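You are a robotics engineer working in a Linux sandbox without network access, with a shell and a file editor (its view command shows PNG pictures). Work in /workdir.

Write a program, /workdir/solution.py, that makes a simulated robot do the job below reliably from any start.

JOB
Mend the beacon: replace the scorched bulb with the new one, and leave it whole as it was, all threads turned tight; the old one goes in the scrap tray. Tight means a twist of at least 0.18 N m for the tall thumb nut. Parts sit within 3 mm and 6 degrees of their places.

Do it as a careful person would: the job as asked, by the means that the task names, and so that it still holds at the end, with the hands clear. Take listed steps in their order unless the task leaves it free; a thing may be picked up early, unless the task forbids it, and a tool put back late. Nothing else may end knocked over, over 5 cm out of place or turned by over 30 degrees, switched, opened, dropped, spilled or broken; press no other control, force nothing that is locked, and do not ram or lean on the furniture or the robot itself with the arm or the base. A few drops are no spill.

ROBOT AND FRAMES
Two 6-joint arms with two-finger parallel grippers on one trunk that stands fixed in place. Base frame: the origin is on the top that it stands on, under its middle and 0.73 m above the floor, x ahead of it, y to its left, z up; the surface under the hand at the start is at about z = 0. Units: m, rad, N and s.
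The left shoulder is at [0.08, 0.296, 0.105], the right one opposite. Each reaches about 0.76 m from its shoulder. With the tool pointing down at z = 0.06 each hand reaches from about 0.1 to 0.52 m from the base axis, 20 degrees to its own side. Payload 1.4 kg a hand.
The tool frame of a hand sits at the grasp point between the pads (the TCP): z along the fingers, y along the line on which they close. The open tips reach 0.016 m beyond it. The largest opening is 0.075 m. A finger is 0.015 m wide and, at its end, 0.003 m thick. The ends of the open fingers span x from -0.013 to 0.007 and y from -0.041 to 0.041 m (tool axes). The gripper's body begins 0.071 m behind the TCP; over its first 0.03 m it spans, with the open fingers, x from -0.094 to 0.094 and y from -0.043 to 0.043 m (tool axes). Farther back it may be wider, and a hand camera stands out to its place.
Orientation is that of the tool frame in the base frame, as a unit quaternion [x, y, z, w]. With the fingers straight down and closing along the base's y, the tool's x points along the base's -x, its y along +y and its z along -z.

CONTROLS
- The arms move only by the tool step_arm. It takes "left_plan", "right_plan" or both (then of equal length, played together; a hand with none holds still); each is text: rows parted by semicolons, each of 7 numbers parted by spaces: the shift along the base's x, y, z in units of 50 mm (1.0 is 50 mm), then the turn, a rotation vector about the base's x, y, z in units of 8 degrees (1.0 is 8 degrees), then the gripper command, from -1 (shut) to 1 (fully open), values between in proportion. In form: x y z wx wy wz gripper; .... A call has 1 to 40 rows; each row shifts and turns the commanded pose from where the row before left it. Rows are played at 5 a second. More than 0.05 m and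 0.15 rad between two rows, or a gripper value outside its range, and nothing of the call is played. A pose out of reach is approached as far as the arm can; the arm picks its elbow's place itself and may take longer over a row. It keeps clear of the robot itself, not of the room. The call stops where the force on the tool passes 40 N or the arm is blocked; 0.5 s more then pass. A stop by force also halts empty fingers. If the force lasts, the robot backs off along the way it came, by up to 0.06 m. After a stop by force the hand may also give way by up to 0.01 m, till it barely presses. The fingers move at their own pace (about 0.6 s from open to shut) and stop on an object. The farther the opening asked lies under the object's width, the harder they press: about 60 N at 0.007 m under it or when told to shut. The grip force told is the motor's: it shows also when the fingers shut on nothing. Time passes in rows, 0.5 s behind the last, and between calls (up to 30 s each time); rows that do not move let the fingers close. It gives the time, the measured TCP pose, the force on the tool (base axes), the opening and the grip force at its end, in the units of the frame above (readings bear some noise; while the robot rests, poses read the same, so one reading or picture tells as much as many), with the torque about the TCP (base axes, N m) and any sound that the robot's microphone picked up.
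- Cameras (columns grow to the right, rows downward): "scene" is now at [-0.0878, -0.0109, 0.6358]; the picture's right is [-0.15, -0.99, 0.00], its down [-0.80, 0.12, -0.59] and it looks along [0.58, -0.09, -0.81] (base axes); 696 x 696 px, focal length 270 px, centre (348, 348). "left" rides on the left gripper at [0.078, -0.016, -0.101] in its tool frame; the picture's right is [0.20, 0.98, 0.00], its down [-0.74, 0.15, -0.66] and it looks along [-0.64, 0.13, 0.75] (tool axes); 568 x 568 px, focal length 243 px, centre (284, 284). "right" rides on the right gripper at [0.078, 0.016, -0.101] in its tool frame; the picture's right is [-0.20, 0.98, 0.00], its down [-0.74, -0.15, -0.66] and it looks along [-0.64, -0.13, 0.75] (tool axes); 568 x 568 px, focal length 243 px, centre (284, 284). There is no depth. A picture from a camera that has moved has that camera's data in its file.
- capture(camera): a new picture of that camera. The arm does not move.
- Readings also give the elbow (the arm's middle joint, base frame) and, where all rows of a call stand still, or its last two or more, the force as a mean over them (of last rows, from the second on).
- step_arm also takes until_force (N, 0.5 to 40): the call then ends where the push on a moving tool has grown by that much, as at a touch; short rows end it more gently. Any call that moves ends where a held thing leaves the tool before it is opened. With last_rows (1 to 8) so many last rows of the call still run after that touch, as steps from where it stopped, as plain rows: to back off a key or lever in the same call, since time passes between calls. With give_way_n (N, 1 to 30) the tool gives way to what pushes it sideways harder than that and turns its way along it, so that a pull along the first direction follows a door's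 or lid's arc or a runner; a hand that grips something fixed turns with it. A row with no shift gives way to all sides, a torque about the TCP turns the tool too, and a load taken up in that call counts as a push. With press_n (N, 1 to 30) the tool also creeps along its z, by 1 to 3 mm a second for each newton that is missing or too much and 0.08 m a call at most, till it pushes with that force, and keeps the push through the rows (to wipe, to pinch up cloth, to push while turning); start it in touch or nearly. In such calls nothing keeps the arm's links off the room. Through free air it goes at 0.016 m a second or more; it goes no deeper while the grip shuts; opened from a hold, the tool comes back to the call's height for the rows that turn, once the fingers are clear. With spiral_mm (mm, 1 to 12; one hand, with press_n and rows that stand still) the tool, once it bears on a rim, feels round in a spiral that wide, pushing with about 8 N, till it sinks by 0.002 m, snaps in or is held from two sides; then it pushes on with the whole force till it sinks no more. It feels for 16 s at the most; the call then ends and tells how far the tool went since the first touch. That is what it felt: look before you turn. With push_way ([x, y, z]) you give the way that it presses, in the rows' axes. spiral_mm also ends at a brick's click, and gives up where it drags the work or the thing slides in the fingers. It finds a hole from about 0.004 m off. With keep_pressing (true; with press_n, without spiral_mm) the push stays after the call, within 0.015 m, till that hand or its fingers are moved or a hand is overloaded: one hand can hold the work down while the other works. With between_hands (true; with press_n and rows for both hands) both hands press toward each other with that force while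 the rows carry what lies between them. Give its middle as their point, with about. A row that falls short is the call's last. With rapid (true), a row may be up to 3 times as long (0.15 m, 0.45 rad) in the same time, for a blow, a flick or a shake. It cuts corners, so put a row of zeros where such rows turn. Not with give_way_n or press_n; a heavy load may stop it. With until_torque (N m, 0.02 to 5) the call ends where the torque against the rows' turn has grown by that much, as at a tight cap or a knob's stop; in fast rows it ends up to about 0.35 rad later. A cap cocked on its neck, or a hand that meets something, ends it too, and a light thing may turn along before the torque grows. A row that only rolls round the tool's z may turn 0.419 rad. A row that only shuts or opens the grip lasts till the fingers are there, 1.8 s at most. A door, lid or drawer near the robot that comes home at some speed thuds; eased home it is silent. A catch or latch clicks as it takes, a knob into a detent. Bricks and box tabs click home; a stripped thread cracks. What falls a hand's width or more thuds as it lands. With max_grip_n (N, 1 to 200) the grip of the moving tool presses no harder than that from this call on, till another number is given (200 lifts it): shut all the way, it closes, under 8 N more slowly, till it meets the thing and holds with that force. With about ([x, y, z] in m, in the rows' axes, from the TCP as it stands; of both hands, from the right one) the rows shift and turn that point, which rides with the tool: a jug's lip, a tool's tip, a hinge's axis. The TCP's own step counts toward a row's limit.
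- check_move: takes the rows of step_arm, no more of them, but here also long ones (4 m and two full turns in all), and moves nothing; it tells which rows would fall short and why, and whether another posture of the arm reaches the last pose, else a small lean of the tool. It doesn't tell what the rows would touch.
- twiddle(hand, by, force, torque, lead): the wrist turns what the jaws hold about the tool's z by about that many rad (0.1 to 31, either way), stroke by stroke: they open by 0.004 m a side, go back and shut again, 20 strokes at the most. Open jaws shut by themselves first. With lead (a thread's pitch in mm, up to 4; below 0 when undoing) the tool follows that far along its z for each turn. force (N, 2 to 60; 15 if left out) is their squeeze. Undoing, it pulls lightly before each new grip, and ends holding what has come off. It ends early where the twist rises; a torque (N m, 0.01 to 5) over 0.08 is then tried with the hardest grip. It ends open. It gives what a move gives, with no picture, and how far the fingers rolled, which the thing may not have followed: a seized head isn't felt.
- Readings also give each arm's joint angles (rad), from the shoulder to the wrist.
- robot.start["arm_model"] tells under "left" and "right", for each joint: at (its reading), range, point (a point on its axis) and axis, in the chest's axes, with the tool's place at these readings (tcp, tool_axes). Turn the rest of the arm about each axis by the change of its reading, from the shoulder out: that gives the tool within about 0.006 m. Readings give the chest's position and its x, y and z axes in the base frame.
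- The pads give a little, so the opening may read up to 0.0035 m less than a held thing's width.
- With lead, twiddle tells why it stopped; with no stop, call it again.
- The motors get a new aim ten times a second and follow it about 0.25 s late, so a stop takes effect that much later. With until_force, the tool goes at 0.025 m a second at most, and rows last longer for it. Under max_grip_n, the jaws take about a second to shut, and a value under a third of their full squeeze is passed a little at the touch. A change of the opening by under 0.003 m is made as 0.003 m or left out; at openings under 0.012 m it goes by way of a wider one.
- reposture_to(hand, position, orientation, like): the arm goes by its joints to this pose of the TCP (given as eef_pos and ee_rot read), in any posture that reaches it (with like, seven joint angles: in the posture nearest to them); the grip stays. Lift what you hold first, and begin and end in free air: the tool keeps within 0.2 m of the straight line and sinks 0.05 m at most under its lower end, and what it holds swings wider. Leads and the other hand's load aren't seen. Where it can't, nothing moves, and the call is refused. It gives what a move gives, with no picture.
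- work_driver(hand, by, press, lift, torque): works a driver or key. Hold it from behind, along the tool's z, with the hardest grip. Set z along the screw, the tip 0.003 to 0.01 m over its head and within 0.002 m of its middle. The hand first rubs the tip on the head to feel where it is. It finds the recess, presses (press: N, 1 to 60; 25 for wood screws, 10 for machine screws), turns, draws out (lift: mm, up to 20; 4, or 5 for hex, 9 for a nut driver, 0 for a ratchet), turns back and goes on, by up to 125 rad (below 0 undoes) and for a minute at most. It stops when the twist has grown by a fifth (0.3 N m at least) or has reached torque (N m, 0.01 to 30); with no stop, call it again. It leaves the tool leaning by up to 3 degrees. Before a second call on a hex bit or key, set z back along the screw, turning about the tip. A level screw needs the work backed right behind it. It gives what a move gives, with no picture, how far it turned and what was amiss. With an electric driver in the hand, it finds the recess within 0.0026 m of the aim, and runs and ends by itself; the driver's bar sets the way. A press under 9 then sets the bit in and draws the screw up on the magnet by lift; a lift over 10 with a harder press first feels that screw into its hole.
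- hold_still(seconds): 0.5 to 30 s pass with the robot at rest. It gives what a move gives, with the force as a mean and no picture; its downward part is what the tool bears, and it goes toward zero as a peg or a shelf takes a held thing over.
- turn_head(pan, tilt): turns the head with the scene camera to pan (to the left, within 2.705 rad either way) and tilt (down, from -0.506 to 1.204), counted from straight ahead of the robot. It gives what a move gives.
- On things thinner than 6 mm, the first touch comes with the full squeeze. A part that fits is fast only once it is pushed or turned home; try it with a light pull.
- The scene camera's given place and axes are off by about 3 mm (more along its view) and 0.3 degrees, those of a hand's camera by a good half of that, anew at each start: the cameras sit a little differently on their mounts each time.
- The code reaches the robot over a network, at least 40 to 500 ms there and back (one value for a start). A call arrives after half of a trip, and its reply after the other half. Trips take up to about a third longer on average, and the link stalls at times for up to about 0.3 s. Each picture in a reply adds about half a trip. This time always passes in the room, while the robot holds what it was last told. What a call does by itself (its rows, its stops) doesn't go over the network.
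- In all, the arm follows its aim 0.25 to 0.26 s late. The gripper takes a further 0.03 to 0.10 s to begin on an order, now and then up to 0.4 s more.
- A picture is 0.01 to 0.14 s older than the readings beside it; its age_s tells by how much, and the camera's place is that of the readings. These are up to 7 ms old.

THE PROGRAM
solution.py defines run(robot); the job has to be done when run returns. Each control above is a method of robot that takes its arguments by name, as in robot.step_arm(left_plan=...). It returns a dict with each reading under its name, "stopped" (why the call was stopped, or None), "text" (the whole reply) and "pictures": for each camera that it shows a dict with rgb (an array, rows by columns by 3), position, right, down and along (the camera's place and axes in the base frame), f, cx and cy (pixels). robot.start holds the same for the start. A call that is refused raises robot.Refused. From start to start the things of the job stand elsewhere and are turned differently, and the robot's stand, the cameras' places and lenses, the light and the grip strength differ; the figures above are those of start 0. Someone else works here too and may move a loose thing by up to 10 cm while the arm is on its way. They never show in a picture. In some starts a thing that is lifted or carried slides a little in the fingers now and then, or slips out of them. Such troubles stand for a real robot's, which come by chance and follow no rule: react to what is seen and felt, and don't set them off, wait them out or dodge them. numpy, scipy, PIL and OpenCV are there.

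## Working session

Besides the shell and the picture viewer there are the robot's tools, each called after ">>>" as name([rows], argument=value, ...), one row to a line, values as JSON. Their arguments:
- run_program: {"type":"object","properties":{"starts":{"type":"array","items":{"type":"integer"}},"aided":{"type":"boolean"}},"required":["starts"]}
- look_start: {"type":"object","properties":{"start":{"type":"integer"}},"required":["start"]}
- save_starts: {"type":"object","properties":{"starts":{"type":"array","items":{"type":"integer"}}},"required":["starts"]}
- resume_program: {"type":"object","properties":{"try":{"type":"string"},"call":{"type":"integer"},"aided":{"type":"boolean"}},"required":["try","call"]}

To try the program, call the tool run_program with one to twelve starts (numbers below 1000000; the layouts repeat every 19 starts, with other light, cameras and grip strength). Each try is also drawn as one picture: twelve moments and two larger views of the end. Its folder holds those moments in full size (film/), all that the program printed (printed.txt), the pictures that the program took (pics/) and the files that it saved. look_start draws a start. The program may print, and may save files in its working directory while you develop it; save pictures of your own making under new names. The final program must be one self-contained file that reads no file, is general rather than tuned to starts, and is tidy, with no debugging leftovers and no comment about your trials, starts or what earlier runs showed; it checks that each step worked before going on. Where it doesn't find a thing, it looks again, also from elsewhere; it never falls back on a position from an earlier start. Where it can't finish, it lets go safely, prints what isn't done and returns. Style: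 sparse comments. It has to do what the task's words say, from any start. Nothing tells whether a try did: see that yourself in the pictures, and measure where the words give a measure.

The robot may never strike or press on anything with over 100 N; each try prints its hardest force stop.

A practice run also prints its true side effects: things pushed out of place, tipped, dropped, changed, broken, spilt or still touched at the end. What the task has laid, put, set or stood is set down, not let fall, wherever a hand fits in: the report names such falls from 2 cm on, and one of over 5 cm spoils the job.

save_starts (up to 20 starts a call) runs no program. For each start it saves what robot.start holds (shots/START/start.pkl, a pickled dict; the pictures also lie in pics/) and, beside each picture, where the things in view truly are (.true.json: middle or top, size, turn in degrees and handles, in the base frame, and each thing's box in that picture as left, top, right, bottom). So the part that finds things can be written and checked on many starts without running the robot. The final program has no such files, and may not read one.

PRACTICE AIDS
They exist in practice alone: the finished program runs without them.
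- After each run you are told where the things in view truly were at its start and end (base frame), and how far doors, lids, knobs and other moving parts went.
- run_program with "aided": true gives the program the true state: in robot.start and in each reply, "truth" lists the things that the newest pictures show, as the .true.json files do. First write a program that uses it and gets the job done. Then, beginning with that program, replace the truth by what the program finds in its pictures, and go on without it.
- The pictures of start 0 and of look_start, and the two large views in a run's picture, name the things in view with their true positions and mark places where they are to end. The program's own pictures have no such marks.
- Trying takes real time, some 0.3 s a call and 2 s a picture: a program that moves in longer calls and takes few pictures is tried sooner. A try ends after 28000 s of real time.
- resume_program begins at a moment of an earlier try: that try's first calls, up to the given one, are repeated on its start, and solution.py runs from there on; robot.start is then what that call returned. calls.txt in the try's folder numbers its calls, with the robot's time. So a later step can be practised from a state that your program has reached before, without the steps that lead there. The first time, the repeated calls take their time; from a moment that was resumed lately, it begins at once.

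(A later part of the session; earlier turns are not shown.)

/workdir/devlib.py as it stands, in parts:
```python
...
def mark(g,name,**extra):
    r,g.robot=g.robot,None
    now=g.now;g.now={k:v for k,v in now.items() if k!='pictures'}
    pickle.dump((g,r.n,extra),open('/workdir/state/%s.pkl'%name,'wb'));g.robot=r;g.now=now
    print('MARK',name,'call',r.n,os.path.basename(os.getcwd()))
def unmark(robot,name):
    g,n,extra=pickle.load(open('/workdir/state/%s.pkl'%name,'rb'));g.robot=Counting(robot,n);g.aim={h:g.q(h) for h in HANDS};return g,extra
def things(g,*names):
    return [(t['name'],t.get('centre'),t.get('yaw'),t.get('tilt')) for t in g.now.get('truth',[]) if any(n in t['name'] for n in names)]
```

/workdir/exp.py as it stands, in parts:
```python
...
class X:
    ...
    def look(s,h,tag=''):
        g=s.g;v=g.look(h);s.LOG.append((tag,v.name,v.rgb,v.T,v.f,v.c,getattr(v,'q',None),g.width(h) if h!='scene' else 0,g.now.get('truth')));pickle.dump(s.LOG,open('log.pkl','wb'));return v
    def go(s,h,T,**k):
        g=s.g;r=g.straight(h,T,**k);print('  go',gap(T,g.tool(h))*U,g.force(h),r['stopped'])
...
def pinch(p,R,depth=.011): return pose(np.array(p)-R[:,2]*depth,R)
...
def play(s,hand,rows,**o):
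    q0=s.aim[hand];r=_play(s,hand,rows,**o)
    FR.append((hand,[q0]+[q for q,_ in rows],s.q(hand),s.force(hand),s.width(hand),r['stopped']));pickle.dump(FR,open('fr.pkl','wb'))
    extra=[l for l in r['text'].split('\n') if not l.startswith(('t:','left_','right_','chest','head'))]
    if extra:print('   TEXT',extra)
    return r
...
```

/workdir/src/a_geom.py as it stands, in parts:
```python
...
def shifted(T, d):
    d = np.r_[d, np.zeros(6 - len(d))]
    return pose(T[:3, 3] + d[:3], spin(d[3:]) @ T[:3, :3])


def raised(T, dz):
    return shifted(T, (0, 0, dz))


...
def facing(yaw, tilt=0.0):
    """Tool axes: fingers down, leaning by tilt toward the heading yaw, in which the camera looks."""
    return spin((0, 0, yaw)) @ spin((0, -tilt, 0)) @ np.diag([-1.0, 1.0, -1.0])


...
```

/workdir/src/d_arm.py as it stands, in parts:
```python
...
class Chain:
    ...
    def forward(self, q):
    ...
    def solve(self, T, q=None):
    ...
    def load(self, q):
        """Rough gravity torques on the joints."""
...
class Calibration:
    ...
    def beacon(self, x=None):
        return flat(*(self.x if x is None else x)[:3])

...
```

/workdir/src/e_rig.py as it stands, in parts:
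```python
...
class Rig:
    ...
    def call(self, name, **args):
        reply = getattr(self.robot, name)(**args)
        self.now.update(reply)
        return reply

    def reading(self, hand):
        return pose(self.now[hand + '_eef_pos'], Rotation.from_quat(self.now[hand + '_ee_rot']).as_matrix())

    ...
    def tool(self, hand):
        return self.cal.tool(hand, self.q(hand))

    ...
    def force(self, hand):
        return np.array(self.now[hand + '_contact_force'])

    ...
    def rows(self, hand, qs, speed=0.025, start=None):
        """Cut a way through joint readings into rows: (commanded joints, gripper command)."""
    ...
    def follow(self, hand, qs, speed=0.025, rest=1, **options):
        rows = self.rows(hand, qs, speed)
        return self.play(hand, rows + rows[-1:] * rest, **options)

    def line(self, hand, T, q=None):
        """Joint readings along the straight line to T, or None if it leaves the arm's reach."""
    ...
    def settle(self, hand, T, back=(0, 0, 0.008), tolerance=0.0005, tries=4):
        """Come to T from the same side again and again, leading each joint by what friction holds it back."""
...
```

View /workdir/v/m.png

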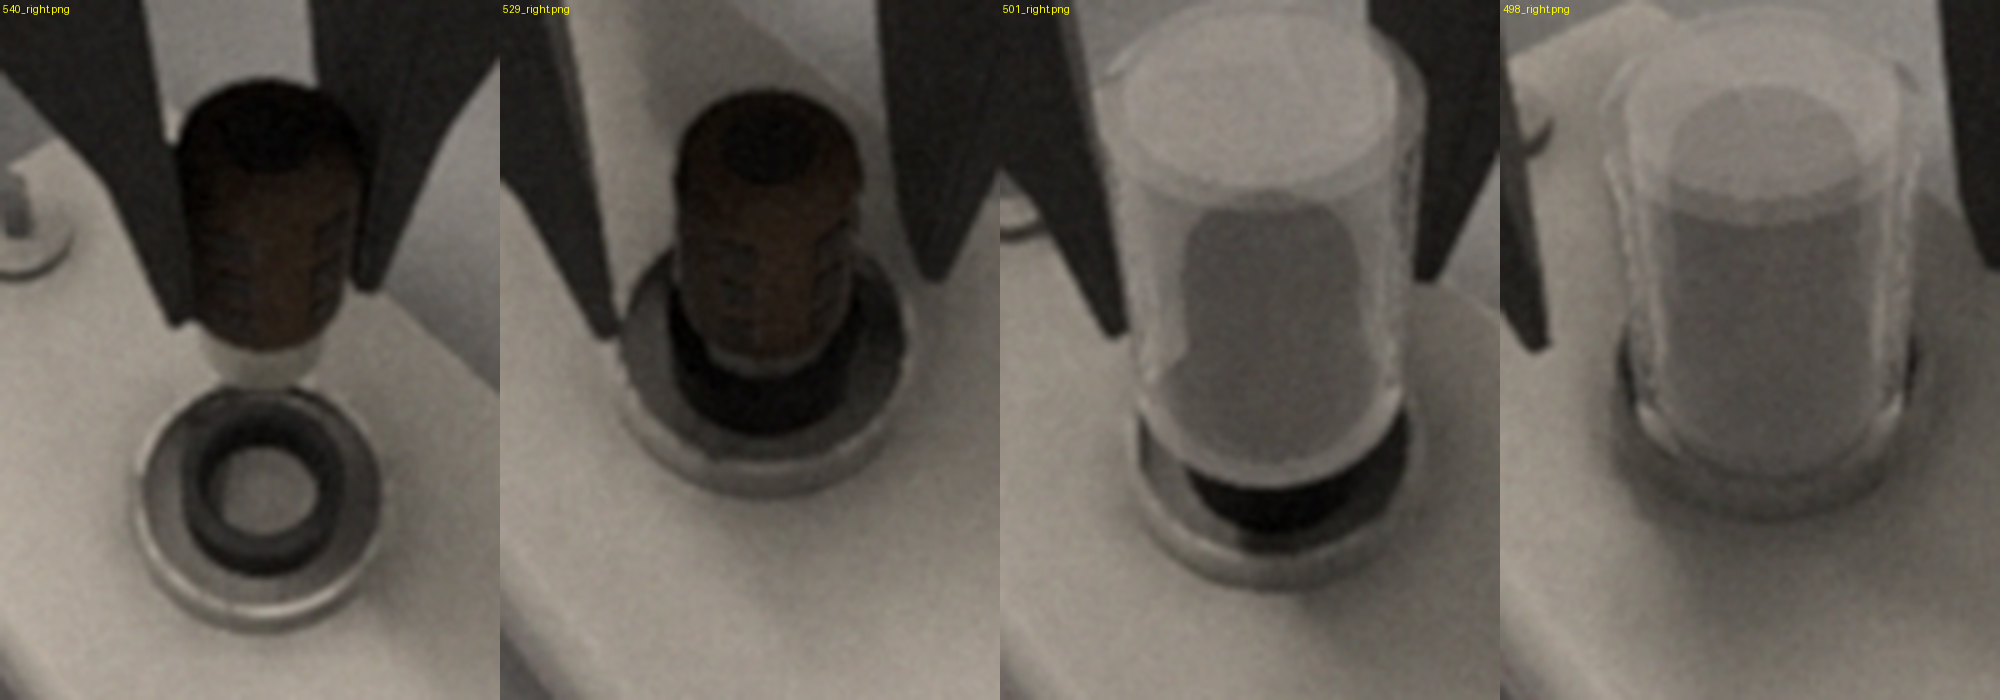

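```bash
cd /workdir; cat > fr.py <<'EOF'
from devlib import *
FR=pickle.load(open(sys.argv[1],'rb'))
for h,qs,q,F,w,st in FR:
    qs=np.array(qs);d=np.zeros(6)
    for j in range(6):
        # travel in the last monotonic stretch
        dq=np.diff(qs[:,j]);dq=dq[np.abs(dq)>1e-6]
        if len(dq):
            s=np.sign(dq[-1]);k=len(dq)
            while k>0 and np.sign(dq[k-1])==s:k-=1
            d[j]=dq[k:].sum()
    print(h[0],'last',np.round(d*57.3,1),'err',(q-qs[-1])*57.3,F)
EOF
python fr.py runs/011_start2/fr.pkl
```

```text
r last [0. 0. 0. 0. 0. 0.] err [-0.13  0.01 -0.05  0.09 -0.19 -0.21] [1.2 2.1 1.3]
r last [  0.1 -14.8  31.3 -16.1  -0.2  -0.2] err [-0.02  0.28  0.02 -0.12 -0.    0.15] [1.6 1.7 0.9]
r last [-2.2 -0.5  0.5  2.1  5.6 40.5] err [ 0.24  0.31 -0.13 -0.21 -0.02 -0.21] [3.7 5.1 1.7]
r last [  1.6   2.1  -2.6   3.2 -12.1 -89.4] err [-0.22 -0.1   0.15 -0.46  0.11  0.14] [ 0.4 -0.4 -0.2]
r last [-0.   6.2 -9.   0.7  6.5 48.6] err [-0.14 -0.25  0.15 -0.04 -0.22 -0.21] [0.7 1.3 0.5]
r last [-0.6  0.8  8.  -8.8 -1.2 -2. ] err [ 0.15 -0.63  0.22 -0.16  0.24  0.14] [0.4 2.8 1. ]
r last [-0.6  0.6  1.5 -1.7 -1.2 -2. ] err [ 0.32 -0.43 -0.19  0.09  0.37  0.31] [-1.  -0.4  1.3]
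r last [-0.6  0.6  1.5 -1.7 -1.2 -2. ] err [ 0.2  -0.35  0.16 -0.01  0.26  0.21] [0.  1.5 1.1]
r last [-0.6  0.6  1.5 -1.7 -1.2 -2. ] err [ 0.18 -0.38  0.28 -0.12  0.28  0.35] [0.2 0.1 0.7]
r last [0. 0. 0. 0. 0. 0.] err [ 0.16 -0.32  0.41 -0.11  0.14  0.19] [-0.2  0.4  0.1]
r last [ 0.2 -0.9 -3.6  4.4  0.3  0.2] err [-0.05  0.39  0.5  -0.56 -0.09 -0.03] [-0.2  0.1 -1. ]
r last [ 0.   0.  -7.7  7.9  0.   0. ] err [-0.    0.25  0.47 -0.49 -0.03 -0.09] [ 0.2 -0.4 -1. ]
r last [-16.9 -16.   20.5  -4.4  -0.4  -2.6] err [ 0.35  0.33  0.03 -0.09  0.26  0.34] [-4.3 -3.5 -3. ]
r last [ 0.   0.   0.4 -0.4  0.   0. ] err [ 0.38  0.22 -0.25  0.2   0.31  0.36] [0.8 0.9 0.4]
r last [  0.    2.6  12.9 -15.5   0.    0. ] err [ 0.42 -0.4  -0.6   0.81  0.35  0.51] [0.3 1.2 0.8]
r last [ 0.   1.   2.2 -3.2  0.   0. ] err [ 0.07 -0.3  -0.2   0.31  0.29  0.17] [0.  0.3 1.5]
r last [0. 0. 0. 0. 0. 0.] err [ 0.12 -0.23 -0.08  0.09  0.18  0.12] [0.2 0.9 0.6]
r last [ 0.  -3.  -9.3 12.3  0.   0. ] err [ 0.07 -0.07  0.64 -0.29  0.21  0.07] [0.1 0.2 0.5]
r last [ 0.  -0.6 -6.2  6.8  0.   0. ] err [ 0.15  0.09  0.71 -0.54  0.22  0.14] [ 0.4 -0.2 -1.4]
r last [0. 0. 0. 0. 0. 0.] err [ 0.09  0.    0.43 -0.35  0.06  0.2 ] [ 0.4 -0.1 -0.3]
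r last [17.2  8.4 -3.8 -4.6  0.4  2.9] err [-0.17 -0.67  0.6  -0.06 -0.1   0.  ] [-3.8 -6.  -3. ]
r last [-2.2 -0.5  0.5  2.1  5.6 40.5] err [ 0.03  0.06  0.06 -0.31 -0.45 -0.64] [-0.6  1.   0.6]
r last [  1.6   2.1  -2.6   3.2 -12.1 -89.4] err [-0.4  -0.4   0.6  -0.51 -0.16 -0.03] [-1.1 -1.3 -1.5]
r last [-0.   6.3 -8.3  0.4  6.5 48.6] err [-0.11 -0.44  0.2  -0.22 -0.28 -0.07] [0.8 1.9 0.9]
r last [0. 0. 0. 0. 0. 0.] err [-0.13 -0.18 -0.02 -0.08  0.01 -0.11] [-0.4  0.5  0.1]
r last [  0.    8.6 -10.7  10.7   0.    0. ] err [-0.12 -0.44  0.45 -0.34 -0.06 -0.15] [-1.  -1.9 -1.5]
r last [-0.6  0.6  4.  -4.4  1.2 -2. ] err [ 0.07 -0.32 -0.31  0.34 -0.21  0.35] [0.6 0.2 0.3]
r last [-0.6  0.6  1.6 -1.7  1.2 -2. ] err [ 0.2  -0.43  0.12 -0.09 -0.13  0.35] [-0.9  0.7  1.9]
r last [-0.6  0.6  1.6 -1.7  1.2 -2. ] err [ 0.03 -0.37 -0.53  0.31 -0.41  0.05] [-0.1  0.6  0.8]
r last [-0.6  0.6  1.6 -1.7  1.2 -2. ] err [ 0.09 -0.28 -0.1   0.06 -0.16  0.38] [0.9 2.8 0.7]
r last [0. 0. 0. 0. 0. 0.] err [-0.03 -0.15  0.15 -0.28 -0.32  0.11] [2.4 4.2 1.2]
r last [ 0.  -0.4 -1.1  1.  -0.4  0. ] err [ 0.08  0.09  0.28 -0.17  0.15  0.04] [ 0.2 -1.7 -1.4]
r last [ 0.  -0.1 -0.6  0.6  0.   0. ] err [ 0.11  0.15 -0.01 -0.25  0.08 -0.02] [2.7 2.7 0.3]
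r last [ 0.  -0.1 -0.6  0.7  0.   0. ] err [ 0.09  0.13  0.44 -0.27  0.09 -0.05] [-0.3 -0.7 -1.2]
r last [ 0.  -0.1 -0.6  0.7  0.   0. ] err [ 0.11  0.33  0.18 -0.21  0.09 -0.03] [ 0.3  0.1 -0.4]
r last [ 0.  -0.1 -0.8  0.9  0.   0. ] err [ 0.14  0.33  0.33 -0.35  0.09  0.  ] [ 0.2 -0.6 -1.3]
r last [ 0.  -0.  -0.8  0.9  0.   0. ] err [ 0.12  0.35  0.46 -0.34  0.13 -0.01] [-0.7 -1.4 -1.4]
r last [ 0.  -0.  -1.1  1.1  0.   0. ] err [ 0.05  0.34  0.48 -0.45  0.19  0.07] [ 0.4  0.  -1. ]
r last [ 0.  -0.  -1.1  1.1  0.   0. ] err [ 0.05  0.3   0.66 -0.5   0.13 -0.08] [ 0.1  0.1 -1.6]
r last [ 0.   0.1 -2.4  2.3  0.   0. ] err [ 0.02  0.13  0.31 -0.39  0.11 -0.11] [-0.8 -1.4 -1.5]
```

```bash
cd /workdir; sed -i "s/if not l.startswith(('t:','left_','right_','chest','head'))/if not l.startswith(('t:','left_','right_','chest','head pan','left joints','right joints'))/" exp.py; sed -i 's/;g.aim={h:g.q(h) for h in HANDS};return g,extra/;return g,extra/' devlib.py
cat > solution.py <<'EOF'
import sys; sys.path.insert(0,'/workdir')
from exp import *
def run(robot):
    g,_=unmark(robot,'h');cal=g.cal;h='right';B=cal.beacon();c=B[:3,3];x=X(g);go=x.go;g.lead[h]*=0
    K=pinch(c+(0,0,.060),facing(1.05),.008)
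    rng=np.random.default_rng(0)
    F=np.radians([.15,.35,.4,.35,.2,.25])
    for mode in ('rest','dither','dither2'):
        E=[]
        for i in range(8):
            T=shifted(raised(K,.05),np.r_[rng.uniform(-.02,.02,3),0,0,rng.uniform(-.3,.3)]);qs=g.line(h,T);rows=g.rows(h,qs);q=rows[-1][0];gr=rows[-1][1]
            sg=np.array([1,1,1,-1,1,1])
            if mode=='rest':rows+=rows[-1:]*8
            if mode=='dither':rows+=[(q+a*F*sg,gr) for a in (3,-2.6,2.3,-2,1.7,-1.4,1.1,0)]
            if mode=='dither2':rows+=[(q+a*F*sg,gr) for a in (2,2,-1.7,-1.7,1.4,1.4,-1.1,-1.1,.8,.8,0)]
            g.play(h,rows);E.append(np.r_[(g.q(h)-q)*57.3,gap(T,g.tool(h))*U])
        print(mode,'\n',np.mean(E,0),'\n',np.std(E,0))
    for d in ((0,0),(1,0),(0,2),(-2,0),(3,0),(0,-3),(-4,0)):
        T=shifted(K,np.r_[d,0]/1e3);g.lead[h]*=0;go(h,raised(T,.025));e=g.settle(h,raised(T,.014));print('OFFSET',d,e*U)
        for dz in (0,-.005,-.01):
            go(h,raised(T,dz),speed=.003)
        x.look(h);print(things(g,'scorched'))
        go(h,raised(T,.025),speed=.005)
EOF
```

```text
(no output)
```

>>> resume_program(try="011_start2", call=482, aided=true)

```text
start 2: the program crashed; ended at 917 s after 19 calls; force stops 0; side effects: beacon bulb old is still touched; picture: runs/012_start2/film.png
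truly, at the start (base frame, m): red lens middle [0.24, 0.01, 0.055], turned -90.0 degrees; wire guard middle [0.24, 0.01, 0.067], turned -90.0 degrees; new bulb middle [0.161, -0.125, 0.01], turned -11.0 degrees; tall thumb nut middle [0.24, 0.074, 0.049], turned -90.0 degrees; tall thumb nut middle [0.24, -0.054, 0.049], turned -90.0 degrees; scrap tray inside top [0.35, -0.19, 0.004], turned -90.0 degrees; standby battery middle [0.34, 0.405, 0.029], turned -90.0 degrees; scrap tray middle [0.35, -0.19, 0.013], turned -90.0 degrees; standby battery middle [0.34, 0.465, 0.029], turned -90.0 degrees; red clamp bar middle [0.225, 0.425, 0.005], turned -90.0 degrees; clear fuse cover middle [0.135, 0.43, 0.015], turned -90.0 degrees; leaflet middle [0.516, -0.007, 0.133], turned -89.0 degrees; brass thumb nut middle [0.135, 0.53, 0.009], turned 90.0 degrees; brass thumb nut middle [0.135, 0.59, 0.009], turned 90.0 degrees; leaflet middle [0.529, 0.7, 0.133], turned -90.0 degrees
truly, at the end (base frame, m): clear diffuser middle [0.271, -0.104, 0.024], turned -104.0 degrees; red lens middle [0.146, -0.181, 0.027], turned -107.0 degrees; wire guard middle [0.201, -0.264, 0.036], turned -159.0 degrees; new bulb middle [0.161, -0.125, 0.01], turned -11.0 degrees; tall thumb nut middle [0.24, 0.169, 0.014], turned -134.0 degrees; tall thumb nut middle [0.241, -0.169, 0.014], turned -17.0 degrees; scorched bulb middle [0.239, 0.029, 0.102], turned -93.0 degrees; scrap tray inside top [0.35, -0.19, 0.004], turned -90.0 degrees; standby battery middle [0.34, 0.405, 0.029], turned -90.0 degrees; red clamp bar middle [0.225, 0.425, 0.005], turned -90.0 degrees; clear fuse cover middle [0.135, 0.43, 0.015], turned -90.0 degrees; standby battery middle [0.34, 0.465, 0.029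], turned -90.0 degrees; scrap tray middle [0.35, -0.19, 0.013], turned -90.0 degrees; leaflet middle [0.516, -0.007, 0.133], turned -89.0 degrees; brass thumb nut middle [0.135, 0.53, 0.009], turned 90.0 degrees; brass thumb nut middle [0.135, 0.59, 0.009], turned 90.0 degrees
rest 
 [ 0.13 -0.3   0.71 -0.46  0.12  0.18 -0.9  -0.39 -1.08 -0.01 -0.12 -0.06] 
 [0.18 0.53 0.54 0.38 0.07 0.31 1.   1.05 1.49 0.32 0.16 0.39]
dither 
 [-0.03 -0.08  0.46 -0.3   0.14 -0.01  0.27 -0.71 -1.38 -0.13 -0.08 -0.02] 
 [0.07 0.09 0.18 0.16 0.06 0.07 0.31 0.33 0.86 0.09 0.07 0.1 ]
Traceback (most recent call last):
  File "solution.py", line 11, in run
    T=shifted(raised(K,.05),np.r_[rng.uniform(-.02,.02,3),0,0,rng.uniform(-.3,.3)]);qs=g.line(h,T);rows=g.rows(h,qs);q=rows[-1][0];gr=rows[-1][1]
                                                                                                        ~~~~~~^^^^^^
  File "<string>", line 531, in rows
TypeError: 'NoneType' object is not iterable
```

```bash
cd /workdir; cat runs/012_start2/printed.txt | cut -c1-200 | head -50
```

```text
rest 
 [ 0.13 -0.3   0.71 -0.46  0.12  0.18 -0.9  -0.39 -1.08 -0.01 -0.12 -0.06] 
 [0.18 0.53 0.54 0.38 0.07 0.31 1.   1.05 1.49 0.32 0.16 0.39]
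dither 
 [-0.03 -0.08  0.46 -0.3   0.14 -0.01  0.27 -0.71 -1.38 -0.13 -0.08 -0.02] 
 [0.07 0.09 0.18 0.16 0.06 0.07 0.31 0.33 0.86 0.09 0.07 0.1 ]
Traceback (most recent call last):
  File "solution.py", line 11, in run
    T=shifted(raised(K,.05),np.r_[rng.uniform(-.02,.02,3),0,0,rng.uniform(-.3,.3)]);qs=g.line(h,T);rows=g.rows(h,qs);q=rows[-1][0];gr=rows[-1][1]
                                                                                                        ~~~~~~^^^^^^
  File "<string>", line 531, in rows
TypeError: 'NoneType' object is not iterable
```

```bash
cd /workdir; cat > solution.py <<'EOF'
import sys; sys.path.insert(0,'/workdir')
from exp import *
def run(robot):
    g,_=unmark(robot,'h');cal=g.cal;h='right';B=cal.beacon();c=B[:3,3];x=X(g);go=x.go;g.lead[h]*=0
    K=pinch(c+(0,0,.060),facing(1.05),.008)
    rng=np.random.default_rng(0)
    F=np.radians([.15,.35,.4,-.35,.2,.25])
    def hum(rows,a):
        return [(q+a*F*(-1)**i,gr) for i,(q,gr) in enumerate(rows)]+rows[-1:]
    for a in (0,1,1.5,2,3):
        E=[]
        for i in range(8):
            T=shifted(raised(K,.035),np.r_[rng.uniform(-.01,.01,2),(-1)**i*.01,0,0,rng.uniform(-.1,.1)]);qs=g.line(h,T);rows=g.rows(h,qs,.003);q=rows[-1][0]
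            g.play(h,hum(rows+rows[-1:]*2,a));E.append(np.r_[(g.q(h)-q)*57.3,gap(T,g.tool(h))*U])
        print(a,'\n',np.mean(E,0),'\n',np.std(E,0))
    def settle(T):
        for k in range(3):
            qs=g.line(h,T);rows=g.rows(h,qs);q,gr=rows[-1]
            g.play(h,rows+[(q+a*F,gr) for a in (3,-2.6,2.3,-2,1.7,-1.4,1.1,0)]);e=gap(T,g.tool(h))
            if norm(e[:2])<.0004 and abs(e[2])<.001:break
            l=(qs[-1]-g.q(h));g.lead[h]=g.lead[h]+l;g.aim[h]=g.aim[h]
        return k,e*U
    for d in ((0,0),(1,0),(0,2),(-2,0),(3,0),(0,-3),(-4,0)):
        T=shifted(K,np.r_[d,0]/1e3);print('OFFSET',d,settle(raised(T,.014)))
        for dz in (0,-.005,-.01):
            go(h,raised(T,dz),speed=.003)
        x.look(h);print(things(g,'scorched'))
        go(h,raised(T,.025),speed=.005)
EOF
```

```text
(no output)
```

>>> resume_program(try="011_start2", call=482, aided=true)

```text
start 2: the program ran to its end; ended at 1087 s after 94 calls; force stops 0; side effects: beacon bulb old is still touched; picture: runs/013_start2/film.png
truly, at the start (base frame, m): red lens middle [0.24, 0.01, 0.055], turned -90.0 degrees; wire guard middle [0.24, 0.01, 0.067], turned -90.0 degrees; new bulb middle [0.161, -0.125, 0.01], turned -11.0 degrees; tall thumb nut middle [0.24, 0.074, 0.049], turned -90.0 degrees; tall thumb nut middle [0.24, -0.054, 0.049], turned -90.0 degrees; scrap tray inside top [0.35, -0.19, 0.004], turned -90.0 degrees; standby battery middle [0.34, 0.405, 0.029], turned -90.0 degrees; scrap tray middle [0.35, -0.19, 0.013], turned -90.0 degrees; standby battery middle [0.34, 0.465, 0.029], turned -90.0 degrees; red clamp bar middle [0.225, 0.425, 0.005], turned -90.0 degrees; clear fuse cover middle [0.135, 0.43, 0.015], turned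 -90.0 degrees; leaflet middle [0.516, -0.007, 0.133], turned -89.0 degrees; brass thumb nut middle [0.135, 0.53, 0.009], turned 90.0 degrees; brass thumb nut middle [0.135, 0.59, 0.009], turned 90.0 degrees; leaflet middle [0.529, 0.7, 0.133], turned -90.0 degrees
truly, at the end (base frame, m): clear diffuser middle [0.271, -0.104, 0.024], turned -104.0 degrees; red lens middle [0.146, -0.181, 0.027], turned -107.0 degrees; wire guard middle [0.201, -0.264, 0.036], turned -159.0 degrees; new bulb middle [0.161, -0.125, 0.01], turned -11.0 degrees; tall thumb nut middle [0.24, 0.169, 0.014], turned -134.0 degrees; tall thumb nut middle [0.241, -0.169, 0.014], turned -17.0 degrees; scorched bulb middle [0.238, 0.012, 0.077], turned -92.0 degrees; scrap tray inside top [0.35, -0.19, 0.004], turned -90.0 degrees; standby battery middle [0.34, 0.405, 0.029], turned -90.0 degrees; red clamp bar middle [0.225, 0.425, 0.005], turned -90.0 degrees; clear fuse cover middle [0.135, 0.43, 0.015], turned -90.0 degrees; scrap tray middle [0.35, -0.19, 0.013], turned -90.0 degrees; standby battery middle [0.34, 0.465, 0.029], turned -90.0 degrees; leaflet middle [0.516, -0.007, 0.133], turned -89.0 degrees; brass thumb nut middle [0.135, 0.53, 0.009], turned 90.0 degrees; brass thumb nut middle [0.135, 0.59, 0.009], turned 90.0 degrees
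.4  3. ] None
  go [-0.41 -0.24  3.6  -0.15  0.02 -0.12] [0.5 0.4 2.6] None
  go [-0.6  -0.14  8.3   0.   -0.02 -0.12] [2.3 4.1 6.7] None
[('scorched bulb', [0.24, 0.01, 0.049], -92.0, 0)]
  go [ 1.1   0.38 -2.3  -0.15  0.03 -0.28] [ 0.2  2.4 -1.1] None
OFFSET (1, 0) (2, array([-1.3 ,  0.57, -0.7 , -0.16,  0.02, -0.28]))
  go [-0.41 -0.72  3.21 -0.2   0.13  0.03] [-0.2  0.9  0. ] None
  go [-1.01 -0.43  3.59 -0.1   0.18  0.03] [-0.4  0.3  1.5] None
  go [-1.3  -0.23  8.19 -0.05  0.08  0.13] [1.7 2.5 5.5] None
[('scorched bulb', [0.24, 0.01, 0.049], -92.0, 0)]
  go [-0.08  0.4   0.19 -0.05  0.08  0.13] [-1.3 -1.4 -0.7] None
OFFSET (0, 2) (2, array([-0.08,  0.87,  1.96,  0.1 , -0.23, -0.12]))
  go [ 0.01  0.66  6.05  0.37 -0.48 -0.12] [3.2 5.9 5.7] None
  go [ 0.01  0.37 10.64  0.78 -0.52 -0.12] [-0.8  0.2  5.5] None
  go [ 0.51  0.07 15.43  0.99 -0.67 -0.12] [0.2 1.9 7.5] None
[('scorched bulb', [0.241, 0.013, 0.057], -92.0, 2)]
  go [ 0.41 -1.21 -1.31  0.   -0.02 -0.12] [-1.9 -1.3 -0.7] None
OFFSET (-2, 0) (2, array([-0.69, -0.31, -1.45, -0.  , -0.03, -0.38]))
  go [ 0.42 -0.01  4.42  0.16 -0.33  0.03] [1.3 1.6 1.1] None
  go [ 1.21 -0.32  4.71  0.22 -0.43  0.04] [-0.4  0.1  0.5] None
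  go [ 1.21 -0.22  8.31  0.22 -0.43  0.04] [0.1 2.4 4.5] None
[('scorched bulb', [0.24, 0.01, 0.049], -92.0, 1)]
  go [ 1.33 -0.59 -1.35 -0.15 -0.23  0.14] [-0.5  0.5 -1. ] None
OFFSET (3, 0) (2, array([ 0.38, -1.82, -1.98, -0.3 , -0.17, -0.12]))
  go [ 0.39  0.27  6.15  0.27 -0.26  0.03] [1.5 1.2 3.7] None
  go [ 0.68 -0.03 10.85  0.58 -0.36 -0.12] [1.5 2.  5.4] None
  go [ 0.38 -0.03 15.65  0.79 -0.51 -0.12] [1.9 2.1 7.8] None
[('scorched bulb', [0.245, 0.01, 0.057], -92.0, 1)]
  go [ 0.7   0.19  1.77  0.32 -0.37  0.03] [ 0.1 -2.  -0.6] None
OFFSET (0, -3) (0, array([-0.2 , -0.28,  0.87,  0.16,  0.19, -0.13]))
  go [ 0.69  1.99  4.78  0.68 -0.05 -0.03] [0.2 0.6 0.5] None
  go [-0.01  1.49  4.18  0.78 -0.   -0.13] [0.1 1.2 0.9] None
  go [ 0.28  1.78  8.37  0.78 -0.   -0.13] [0.7 2.  4.3] None
[('scorched bulb', [0.24, 0.01, 0.049], -92.0, 1)]
  go [-1.4  -0.67 -1.81  0.05  0.39 -0.13] [-0.2 -0.3 -0.8] None
OFFSET (-4, 0) (2, array([-0.66, -0.39, -1.02, -0.31,  0.06,  0.03]))
  go [ 0.54  1.89  6.5   0.42 -0.33  0.03] [4.3 6.1 4.6] None
  go [ 0.84  1.79 11.09  0.42 -0.33  0.03] [3.1 5.9 6.9] None
  go [ 0.93  1.2  15.79  1.09 -0.63 -0.12] [1.9 2.5 8.5] None
[('scorched bulb', [0.237, 0.012, 0.057], -92.0, 2)]
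  go [ 1.25  1.02  1.02  0.42 -0.33  0.03] [-1.6 -2.8 -0.3] None
```

```bash
cd /workdir; cat runs/013_start2/printed.txt | cut -c1-200 | head -36
```

```text
0 
 [ 0.05 -0.26  0.63 -0.55  0.12 -0.02 -0.03 -0.18 -1.14  0.1  -0.19  0.07] 
 [0.15 0.34 0.37 0.3  0.02 0.27 0.83 0.53 2.29 0.25 0.14 0.35]
1 
 [ 0.19 -0.27  0.63 -0.56  0.27  0.3  -0.63  0.17 -1.1   0.04 -0.34 -0.11] 
 [0.16 0.17 0.19 0.14 0.06 0.23 1.12 0.62 0.96 0.2  0.15 0.18]
1.5 
 [ 0.12 -0.18  0.31 -0.31  0.33  0.36 -0.04  0.05 -0.33 -0.01 -0.37 -0.24] 
 [0.17 0.17 0.12 0.13 0.08 0.15 0.82 0.8  0.75 0.13 0.09 0.18]
2 
 [ 0.03 -0.32  0.48 -0.46  0.16  0.29  0.06  0.01 -0.13  0.18 -0.29 -0.26] 
 [0.11 0.13 0.22 0.16 0.14 0.12 0.49 0.52 0.55 0.07 0.15 0.13]
3 
 [ 0.13 -0.42  0.47 -0.5   0.15  0.37 -0.45  0.51  0.45  0.32 -0.35 -0.24] 
 [0.16 0.08 0.2  0.13 0.08 0.13 0.89 0.69 0.69 0.12 0.1  0.15]
OFFSET (0, 0) (2, array([-0.09, -1.1 , -0.06,  0.06, -0.12, -0.12]))
  go [ 0.6   0.57  4.88  0.21 -0.17 -0.12] [-0.9  0.4  3. ] None
  go [-0.41 -0.24  3.6  -0.15  0.02 -0.12] [0.5 0.4 2.6] None
  go [-0.6  -0.14  8.3   0.   -0.02 -0.12] [2.3 4.1 6.7] None
[('scorched bulb', [0.24, 0.01, 0.049], -92.0, 0)]
  go [ 1.1   0.38 -2.3  -0.15  0.03 -0.28] [ 0.2  2.4 -1.1] None
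OFFSET (1, 0) (2, array([-1.3 ,  0.57, -0.7 , -0.16,  0.02, -0.28]))
  go [-0.41 -0.72  3.21 -0.2   0.13  0.03] [-0.2  0.9  0. ] None
  go [-1.01 -0.43  3.59 -0.1   0.18  0.03] [-0.4  0.3  1.5] None
  go [-1.3  -0.23  8.19 -0.05  0.08  0.13] [1.7 2.5 5.5] None
[('scorched bulb', [0.24, 0.01, 0.049], -92.0, 0)]
  go [-0.08  0.4   0.19 -0.05  0.08  0.13] [-1.3 -1.4 -0.7] None
OFFSET (0, 2) (2, array([-0.08,  0.87,  1.96,  0.1 , -0.23, -0.12]))
  go [ 0.01  0.66  6.05  0.37 -0.48 -0.12] [3.2 5.9 5.7] None
  go [ 0.01  0.37 10.64  0.78 -0.52 -0.12] [-0.8  0.2  5.5] None
  go [ 0.51  0.07 15.43  0.99 -0.67 -0.12] [0.2 1.9 7.5] None
[('scorched bulb', [0.241, 0.013, 0.057], -92.0, 2)]
  go [ 0.41 -1.21 -1.31  0.   -0.02 -0.12] [-1.9 -1.3 -0.7] None
OFFSET (-2, 0) (2, array([-0.69, -0.31, -1.45, -0.  , -0.03, -0.38]))
  go [ 0.42 -0.01  4.42  0.16 -0.33  0.03] [1.3 1.6 1.1] None
  go [ 1.21 -0.32  4.71  0.22 -0.43  0.04] [-0.4  0.1  0.5] None
```

```bash
cd /workdir; cat > solution.py <<'EOF'
import sys; sys.path.insert(0,'/workdir')
from exp import *
def run(robot):
    g,_=unmark(robot,'h');cal=g.cal;h='right';B=cal.beacon();c=B[:3,3];x=X(g);go=x.go;g.lead[h]*=0
    K=pinch(c+(0,0,.060),facing(1.05),.008)
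    rng=np.random.default_rng(0)
    F=np.radians([.25,.35,.4,-.35,.25,.3])
    V={'none':[0,0],'fast':[3,-2.6,2.3,-2,1.7,-1.4,1.1,0],'fastlong':[a*(-1)**i for i,a in enumerate(np.linspace(3,0,16))],
       'slow':[a*(-1)**i for i,a in enumerate(np.linspace(2,0,7)) for k in (0,1)],'slowlong':[a*(-1)**i for i,a in enumerate(np.linspace(2,0,13)) for k in (0,1)]}
    for name,A in V.items():
        E=[]
        for i in range(12):
            T=shifted(raised(K,.035),np.r_[rng.uniform(-.004,.004,3),0,0,rng.uniform(-.03,.03)]);qs=g.line(h,T);rows=g.rows(h,qs);q,gr=rows[-1]
            g.play(h,rows+[(q+a*F,gr) for a in A]);E.append(np.r_[(g.q(h)-q)*57.3,gap(T,g.tool(h))*U])
        print(name,'\n',np.mean(E,0),'\n',np.std(E,0))
    for d,press in (((0,0),8),((3,0),12),((0,3),16),((-3,2),20)):
        T=shifted(K,np.r_[d,0]/1e3);go(h,raised(T,.02));go(h,raised(T,.009),speed=.003);print('OFFSET',d)
        r=g.play(h,[(g.aim[h],g.grip[h])]*3,press_n=press,spiral_mm=5);print(gap(K,g.tool(h))*U,g.force(h),r['t'])
        x.look(h);print(things(g,'scorched'))
        go(h,raised(T,.06),speed=.005)
        R=g.reading(h);g.call('reposture_to',hand=h,position=list(R[:3,3]),orientation=list(Rotation.from_matrix(R[:3,:3]).as_quat()));g.aim[h]=g.chain[h].solve(R,g.q(h))
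EOF
```

```text
(no output)
```

>>> resume_program(try="011_start2", call=482, aided=true)

```text
start 2: the program ran to its end; ended at 1181 s after 84 calls; force stops 0; side effects: beacon bulb old is still touched; picture: runs/014_start2/film.png
truly, at the start (base frame, m): red lens middle [0.24, 0.01, 0.055], turned -90.0 degrees; wire guard middle [0.24, 0.01, 0.067], turned -90.0 degrees; new bulb middle [0.161, -0.125, 0.01], turned -11.0 degrees; tall thumb nut middle [0.24, 0.074, 0.049], turned -90.0 degrees; tall thumb nut middle [0.24, -0.054, 0.049], turned -90.0 degrees; scrap tray inside top [0.35, -0.19, 0.004], turned -90.0 degrees; standby battery middle [0.34, 0.405, 0.029], turned -90.0 degrees; scrap tray middle [0.35, -0.19, 0.013], turned -90.0 degrees; standby battery middle [0.34, 0.465, 0.029], turned -90.0 degrees; red clamp bar middle [0.225, 0.425, 0.005], turned -90.0 degrees; clear fuse cover middle [0.135, 0.43, 0.015], turned -90.0 degrees; leaflet middle [0.516, -0.007, 0.133], turned -89.0 degrees; brass thumb nut middle [0.135, 0.53, 0.009], turned 90.0 degrees; brass thumb nut middle [0.135, 0.59, 0.009], turned 90.0 degrees; leaflet middle [0.529, 0.7, 0.133], turned -90.0 degrees
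truly, at the end (base frame, m): clear diffuser middle [0.271, -0.104, 0.024], turned -104.0 degrees; red lens middle [0.146, -0.181, 0.027], turned -107.0 degrees; wire guard middle [0.201, -0.264, 0.036], turned -159.0 degrees; new bulb middle [0.161, -0.125, 0.01], turned -11.0 degrees; tall thumb nut middle [0.24, 0.169, 0.014], turned -134.0 degrees; tall thumb nut middle [0.241, -0.169, 0.014], turned -17.0 degrees; scorched bulb middle [0.236, 0.009, 0.084], turned -91.0 degrees; scrap tray inside top [0.35, -0.19, 0.004], turned -90.0 degrees; standby battery middle [0.34, 0.405, 0.029], turned -90.0 degrees; red clamp bar middle [0.225, 0.425, 0.005], turned -90.0 degrees; clear fuse cover middle [0.135, 0.43, 0.015], turned -90.0 degrees; scrap tray middle [0.35, -0.19, 0.013], turned -90.0 degrees; standby battery middle [0.34, 0.465, 0.029], turned -90.0 degrees; leaflet middle [0.516, -0.007, 0.133], turned -89.0 degrees; brass thumb nut middle [0.135, 0.53, 0.009], turned 90.0 degrees; brass thumb nut middle [0.135, 0.59, 0.009], turned 90.0 degrees
none 
 [ 0.05 -0.28  0.53 -0.35  0.1   0.1  -0.4  -0.5  -0.48  0.05 -0.14 -0.05] 
 [0.14 0.42 0.31 0.25 0.05 0.28 0.85 0.88 1.58 0.32 0.16 0.29]
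fast 
 [-0.   -0.02  0.41 -0.3   0.07  0.15 -0.12 -0.4  -1.59 -0.11 -0.02 -0.15] 
 [0.12 0.15 0.26 0.18 0.07 0.12 0.61 0.72 0.63 0.1  0.07 0.11]
fastlong 
 [ 0.01 -0.16  0.55 -0.45 -0.01  0.11 -0.34 -0.2  -1.4   0.05 -0.02 -0.1 ] 
 [0.03 0.16 0.27 0.16 0.1  0.11 0.44 0.51 0.87 0.14 0.09 0.1 ]
slow 
 [ 0.01 -0.35  0.75 -0.52  0.04  0.   -0.37 -0.77 -1.01  0.09 -0.1   0.01] 
 [0.05 0.12 0.17 0.14 0.1  0.14 0.29 0.39 0.69 0.12 0.1  0.15]
slowlong 
 [ 0.08 -0.21  0.67 -0.61  0.01 -0.04 -0.46  0.07 -1.68  0.12 -0.08  0.12] 
 [0.07 0.13 0.19 0.14 0.12 0.12 0.31 0.44 0.81 0.13 0.12 0.1 ]
  go [-0.76  0.12 -1.18 -0.05  0.08  0.54] [2.8 8.3 2.5] None
  go [-1.67  0.1  -1.07 -0.15  0.02  0.39] [-0.1  2.1  0.1] None
OFFSET (0, 0)
   TEXT ['the right tool went since the first touch: [-0.0006, -0.0011, -0.0003]']
[-3.24 -0.09 -6.78  1.63 -1.9   0.14] [ 0.4 -1.4  8.8] 1098.4
[('scorched bulb', [0.239, 0.01, 0.049], -90.0, 3)]
  go [ -7.71  -0.65 -36.65  -0.04  -0.72   0.24] [-1.3 -2.8 -0.7] None
  go [-1.39 -0.31  0.22 -0.04 -0.43  0.04] [-2.4 -1.6  0.8] None
  go [-0.7   0.37  2.18  0.01 -0.27  0.03] [-0.2  0.8  0.5] None
OFFSET (3, 0)
   TEXT ['the right tool went since the first touch: [-0.0004, -0.0012, -0.0002]']
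[ 0.32  0.51  0.92  2.29 -1.15  0.03] [ 1.3  0.5 10.3] 1124.0
[('scorched bulb', [0.242, 0.011, 0.057], -90.0, 3)]
  go [ -5.57  -3.54 -30.5    0.11   0.29   0.13] [-0.5 -1.4 -0.5] None
  go [-0.39 -2.7   0.6  -0.06  0.34  0.03] [-1.5 -2.2 -0.9] None
  go [ 1.1  -0.33  2.42  0.31  0.14  0.03] [-0.1 -0.5  1.8] None
OFFSET (0, 3)
   TEXT ['the right tool went since the first touch: [-0.0006, -0.001, -0.0004]']
[-0.56  3.    0.78  2.39 -1.36  0.13] [ 1.1 -1.2  9. ] 1149.9
[('scorched bulb', [0.242, 0.013, 0.057], -91.0, 3)]
  go [ -3.46  -4.66 -30.61  -0.05   0.07   0.03] [-1.1 -2.3 -2. ] None
  go [ 1.04 -0.29  2.79  0.31 -0.13  0.03] [ 1.1 -0.7  0.7] None
  go [ 1.23 -0.01  2.28  0.31 -0.12  0.03] [0.3 0.5 1.2] None
OFFSET (-3, 2)
   TEXT ['the right tool went since the first touch: [-0.0003, -0.0013, -0.0004]']
[-2.56  1.63  0.7   2.64 -0.84  0.02] [2.4 0.5 9.9] 1175.5
[('scorched bulb', [0.239, 0.012, 0.057], -91.0, 4)]
  go [ -2.95  -4.54 -31.87  -0.06   0.32   0.13] [-2.7 -6.7 -3.8] None
```

```bash
cd /workdir; cat runs/014_start2/printed.txt | cut -c1-300 | head -26
```

```text
none 
 [ 0.05 -0.28  0.53 -0.35  0.1   0.1  -0.4  -0.5  -0.48  0.05 -0.14 -0.05] 
 [0.14 0.42 0.31 0.25 0.05 0.28 0.85 0.88 1.58 0.32 0.16 0.29]
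fast 
 [-0.   -0.02  0.41 -0.3   0.07  0.15 -0.12 -0.4  -1.59 -0.11 -0.02 -0.15] 
 [0.12 0.15 0.26 0.18 0.07 0.12 0.61 0.72 0.63 0.1  0.07 0.11]
fastlong 
 [ 0.01 -0.16  0.55 -0.45 -0.01  0.11 -0.34 -0.2  -1.4   0.05 -0.02 -0.1 ] 
 [0.03 0.16 0.27 0.16 0.1  0.11 0.44 0.51 0.87 0.14 0.09 0.1 ]
slow 
 [ 0.01 -0.35  0.75 -0.52  0.04  0.   -0.37 -0.77 -1.01  0.09 -0.1   0.01] 
 [0.05 0.12 0.17 0.14 0.1  0.14 0.29 0.39 0.69 0.12 0.1  0.15]
slowlong 
 [ 0.08 -0.21  0.67 -0.61  0.01 -0.04 -0.46  0.07 -1.68  0.12 -0.08  0.12] 
 [0.07 0.13 0.19 0.14 0.12 0.12 0.31 0.44 0.81 0.13 0.12 0.1 ]
  go [-0.76  0.12 -1.18 -0.05  0.08  0.54] [2.8 8.3 2.5] None
  go [-1.67  0.1  -1.07 -0.15  0.02  0.39] [-0.1  2.1  0.1] None
OFFSET (0, 0)
   TEXT ['the right tool went since the first touch: [-0.0006, -0.0011, -0.0003]']
[-3.24 -0.09 -6.78  1.63 -1.9   0.14] [ 0.4 -1.4  8.8] 1098.4
[('scorched bulb', [0.239, 0.01, 0.049], -90.0, 3)]
  go [ -7.71  -0.65 -36.65  -0.04  -0.72   0.24] [-1.3 -2.8 -0.7] None
  go [-1.39 -0.31  0.22 -0.04 -0.43  0.04] [-2.4 -1.6  0.8] None
  go [-0.7   0.37  2.18  0.01 -0.27  0.03] [-0.2  0.8  0.5] None
OFFSET (3, 0)
   TEXT ['the right tool went since the first touch: [-0.0004, -0.0012, -0.0002]']
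```

```bash
cd /workdir; sed -i "s/s.force(hand),s.width(hand),r\['stopped'\]))/np.r_[s.force(hand),s.now[hand+'_ft_torque']],s.width(hand),r['stopped']))/" exp.py
cat > solution.py <<'EOF'
import sys; sys.path.insert(0,'/workdir')
from exp import *
def run(robot):
    g,_=unmark(robot,'h');cal=g.cal;h='right';B=cal.beacon();c=B[:3,3];x=X(g);go=x.go;g.lead[h]*=0
    K=pinch(c+(0,0,.060),facing(1.05),.008)
    go(h,raised(K,.02));g.settle(h,raised(K,.014));go(h,raised(K,-.004),speed=.003);x.look(h);print(things(g,'scorched'))
    q0=g.q(h);J=g.chain[h].forward(q0)[1];KP=np.array([80,80,80,10,10,10.]);gr=g.grip[h];D=[]
    for F in (3,6,9,12,15,18,21,24,27):
        q=q0+J.T@[0,0,-F,0,0,0]/KP
        r=g.play(h,g.rows(h,[q-g.lead[h]])+[(q,gr)]*3);w=np.r_[g.force(h),g.now[h+'_ft_torque']]
        print(F,gap(K,g.tool(h))*U,w,'k',(J.T@w)/(g.q(h)-q),(g.q(h)-q)*57.3)
        x.look(h);print(things(g,'scorched'))
    g.follow(h,[q0]);mark(g,'i')
    for j in range(6):
      for s in (1,-1):
        q=q0.copy();q[j]+=s*np.radians([1.5,1.5,1.5,4,4,4][j])
        r=g.play(h,g.rows(h,[q-g.lead[h]])+[(q,gr)]*5);w=np.r_[g.now[h+'_mean force'] if h+'_mean force' in r else g.force(h),g.now[h+'_ft_torque']]
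        print(j,J.T@w,(g.q(h)-q)*57.3,((J.T@w)/(g.q(h)-q))[j])
EOF
```

```text
(no output)
```

>>> resume_program(try="011_start2", call=482, aided=true)

```text
start 2: the program ran to its end; ended at 914 s after 38 calls; force stops 1, the hardest at 40 N; side effects: beacon bulb old is still touched; picture: runs/015_start2/film.png
truly, at the start (base frame, m): red lens middle [0.24, 0.01, 0.055], turned -90.0 degrees; wire guard middle [0.24, 0.01, 0.067], turned -90.0 degrees; new bulb middle [0.161, -0.125, 0.01], turned -11.0 degrees; tall thumb nut middle [0.24, 0.074, 0.049], turned -90.0 degrees; tall thumb nut middle [0.24, -0.054, 0.049], turned -90.0 degrees; scrap tray inside top [0.35, -0.19, 0.004], turned -90.0 degrees; standby battery middle [0.34, 0.405, 0.029], turned -90.0 degrees; scrap tray middle [0.35, -0.19, 0.013], turned -90.0 degrees; standby battery middle [0.34, 0.465, 0.029], turned -90.0 degrees; red clamp bar middle [0.225, 0.425, 0.005], turned -90.0 degrees; clear fuse cover middle [0.135, 0.43, 0.015], turned -90.0 degrees; leaflet middle [0.516, -0.007, 0.133], turned -89.0 degrees; brass thumb nut middle [0.135, 0.53, 0.009], turned 90.0 degrees; brass thumb nut middle [0.135, 0.59, 0.009], turned 90.0 degrees; leaflet middle [0.529, 0.7, 0.133], turned -90.0 degrees
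truly, at the end (base frame, m): clear diffuser middle [0.271, -0.104, 0.024], turned -104.0 degrees; red lens middle [0.146, -0.181, 0.027], turned -107.0 degrees; wire guard middle [0.201, -0.264, 0.036], turned -159.0 degrees; new bulb middle [0.161, -0.125, 0.01], turned -11.0 degrees; tall thumb nut middle [0.24, 0.169, 0.014], turned -134.0 degrees; tall thumb nut middle [0.241, -0.169, 0.014], turned -17.0 degrees; scorched bulb middle [0.244, 0.01, 0.058], turned -87.0 degrees; scrap tray inside top [0.35, -0.19, 0.004], turned -90.0 degrees; standby battery middle [0.34, 0.405, 0.029], turned -90.0 degrees; red clamp bar middle [0.225, 0.425, 0.005], turned -90.0 degrees; scrap tray middle [0.35, -0.19, 0.013], turned -90.0 degrees; clear fuse cover middle [0.135, 0.43, 0.015], turned -90.0 degrees; standby battery middle [0.34, 0.465, 0.029], turned -90.0 degrees; leaflet middle [0.516, -0.007, 0.133], turned -89.0 degrees; brass thumb nut middle [0.135, 0.53, 0.009], turned 90.0 degrees; brass thumb nut middle [0.135, 0.59, 0.009], turned 90.0 degrees
48], -90.0, 0)]
24 [ -0.51  -0.65 -10.99  -0.62   0.17   0.24] [-1.6  -2.1  17.2  -0.14 -0.01 -0.01] k [113.61  65.17  64.81  20.75   2.92  -4.98] [ 0.06 -4.97 -2.53  3.83 -0.41 -0.15]
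[('scorched bulb', [0.24, 0.01, 0.048], -90.0, 0)]
   TEXT ['heard: pop', 'stops so far: 1, the hardest at 40 N', 'stopped in row 3 (right hand): the force on the tool passed its limit at 40 N (the readings are from after the stop); the commanded pose is now the measured one']
27 [ -1.9   -0.44 -13.29  -0.73   0.37   0.39] [1.8  1.4  1.5  0.01 0.05 0.02] k [-79.62   5.91  18.73  -6.    -9.1   19.01] [ 0.21 -5.56 -2.66  4.18 -0.58 -0.15]
[('scorched bulb', [0.24, 0.01, 0.048], -90.0, 0)]
   TEXT ['stops so far: 1, the hardest at 40 N']
MARK i call 508 015_start2
   TEXT ['stops so far: 1, the hardest at 40 N']
0 [-0.64  0.14  0.11 -0.06  0.25 -0.09] [-0.41  0.39  0.65 -0.64  0.85  0.06] 88.91970096509475
   TEXT ['stops so far: 1, the hardest at 40 N']
0 [ 0.38  0.54  0.85  0.44 -0.15  0.02] [ 0.68  0.5   0.02 -0.19  0.74  0.51] 31.915052946338886
   TEXT ['stops so far: 1, the hardest at 40 N']
1 [-0.48 -0.36  0.74  0.96  0.23 -0.06] [-0.11 -0.83  0.05 -0.27  0.94  0.29] 24.55500524646941
   TEXT ['stops so far: 1, the hardest at 40 N']
1 [-0.11  0.08 -0.75 -0.78  0.07  0.04] [ 0.12  0.87  0.25 -0.5   0.97  0.36] 5.313590805685923
   TEXT ['stops so far: 1, the hardest at 40 N']
2 [-0.03 -0.22  0.32  0.43 -0.01 -0.01] [ 0.18 -0.43  0.2  -0.49  0.6   0.33] 90.60586507277407
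   TEXT ['stops so far: 1, the hardest at 40 N']
2 [-0.06  0.23  0.36  0.18  0.04  0.02] [ 0.18  0.01  0.29 -0.34  0.58  0.41] 70.37228336013928
   TEXT ['stops so far: 1, the hardest at 40 N']
3 [ 0.02 -0.11 -0.42 -0.36  0.02  0.04] [ 0.23 -0.11  0.24 -0.68  0.53  0.4 ] 30.42535933824311
   TEXT ['stops so far: 1, the hardest at 40 N']
3 [-0.14  0.17  0.48  0.41  0.07  0.  ] [ 0.24 -0.04  0.35 -0.07  0.5   0.41] -322.147385864167
   TEXT ['stops so far: 1, the hardest at 40 N']
4 [-0.01 -0.18 -0.45 -0.31 -0.03  0.02] [ 0.2  -0.08  0.44 -1.    0.35  0.22] -5.137344316110636
   TEXT ['stops so far: 1, the hardest at 40 N']
4 [ 0.06  0.48  0.87  0.51 -0.   -0.  ] [ 0.25  0.06  0.14 -0.49  0.79  0.46] -0.14778443142182657
   TEXT ['stops so far: 1, the hardest at 40 N']
5 [ 0.01 -0.12 -0.34 -0.28 -0.02 -0.05] [ 0.15 -0.01  0.22 -0.58 -0.1  -0.1 ] 27.505402240278727
   TEXT ['stops so far: 1, the hardest at 40 N']
5 [ 0.03 -0.03 -0.31 -0.28 -0.03  0.03] [ 0.12 -0.05  0.69 -0.83  0.32  0.47] 3.6239390636836424
```

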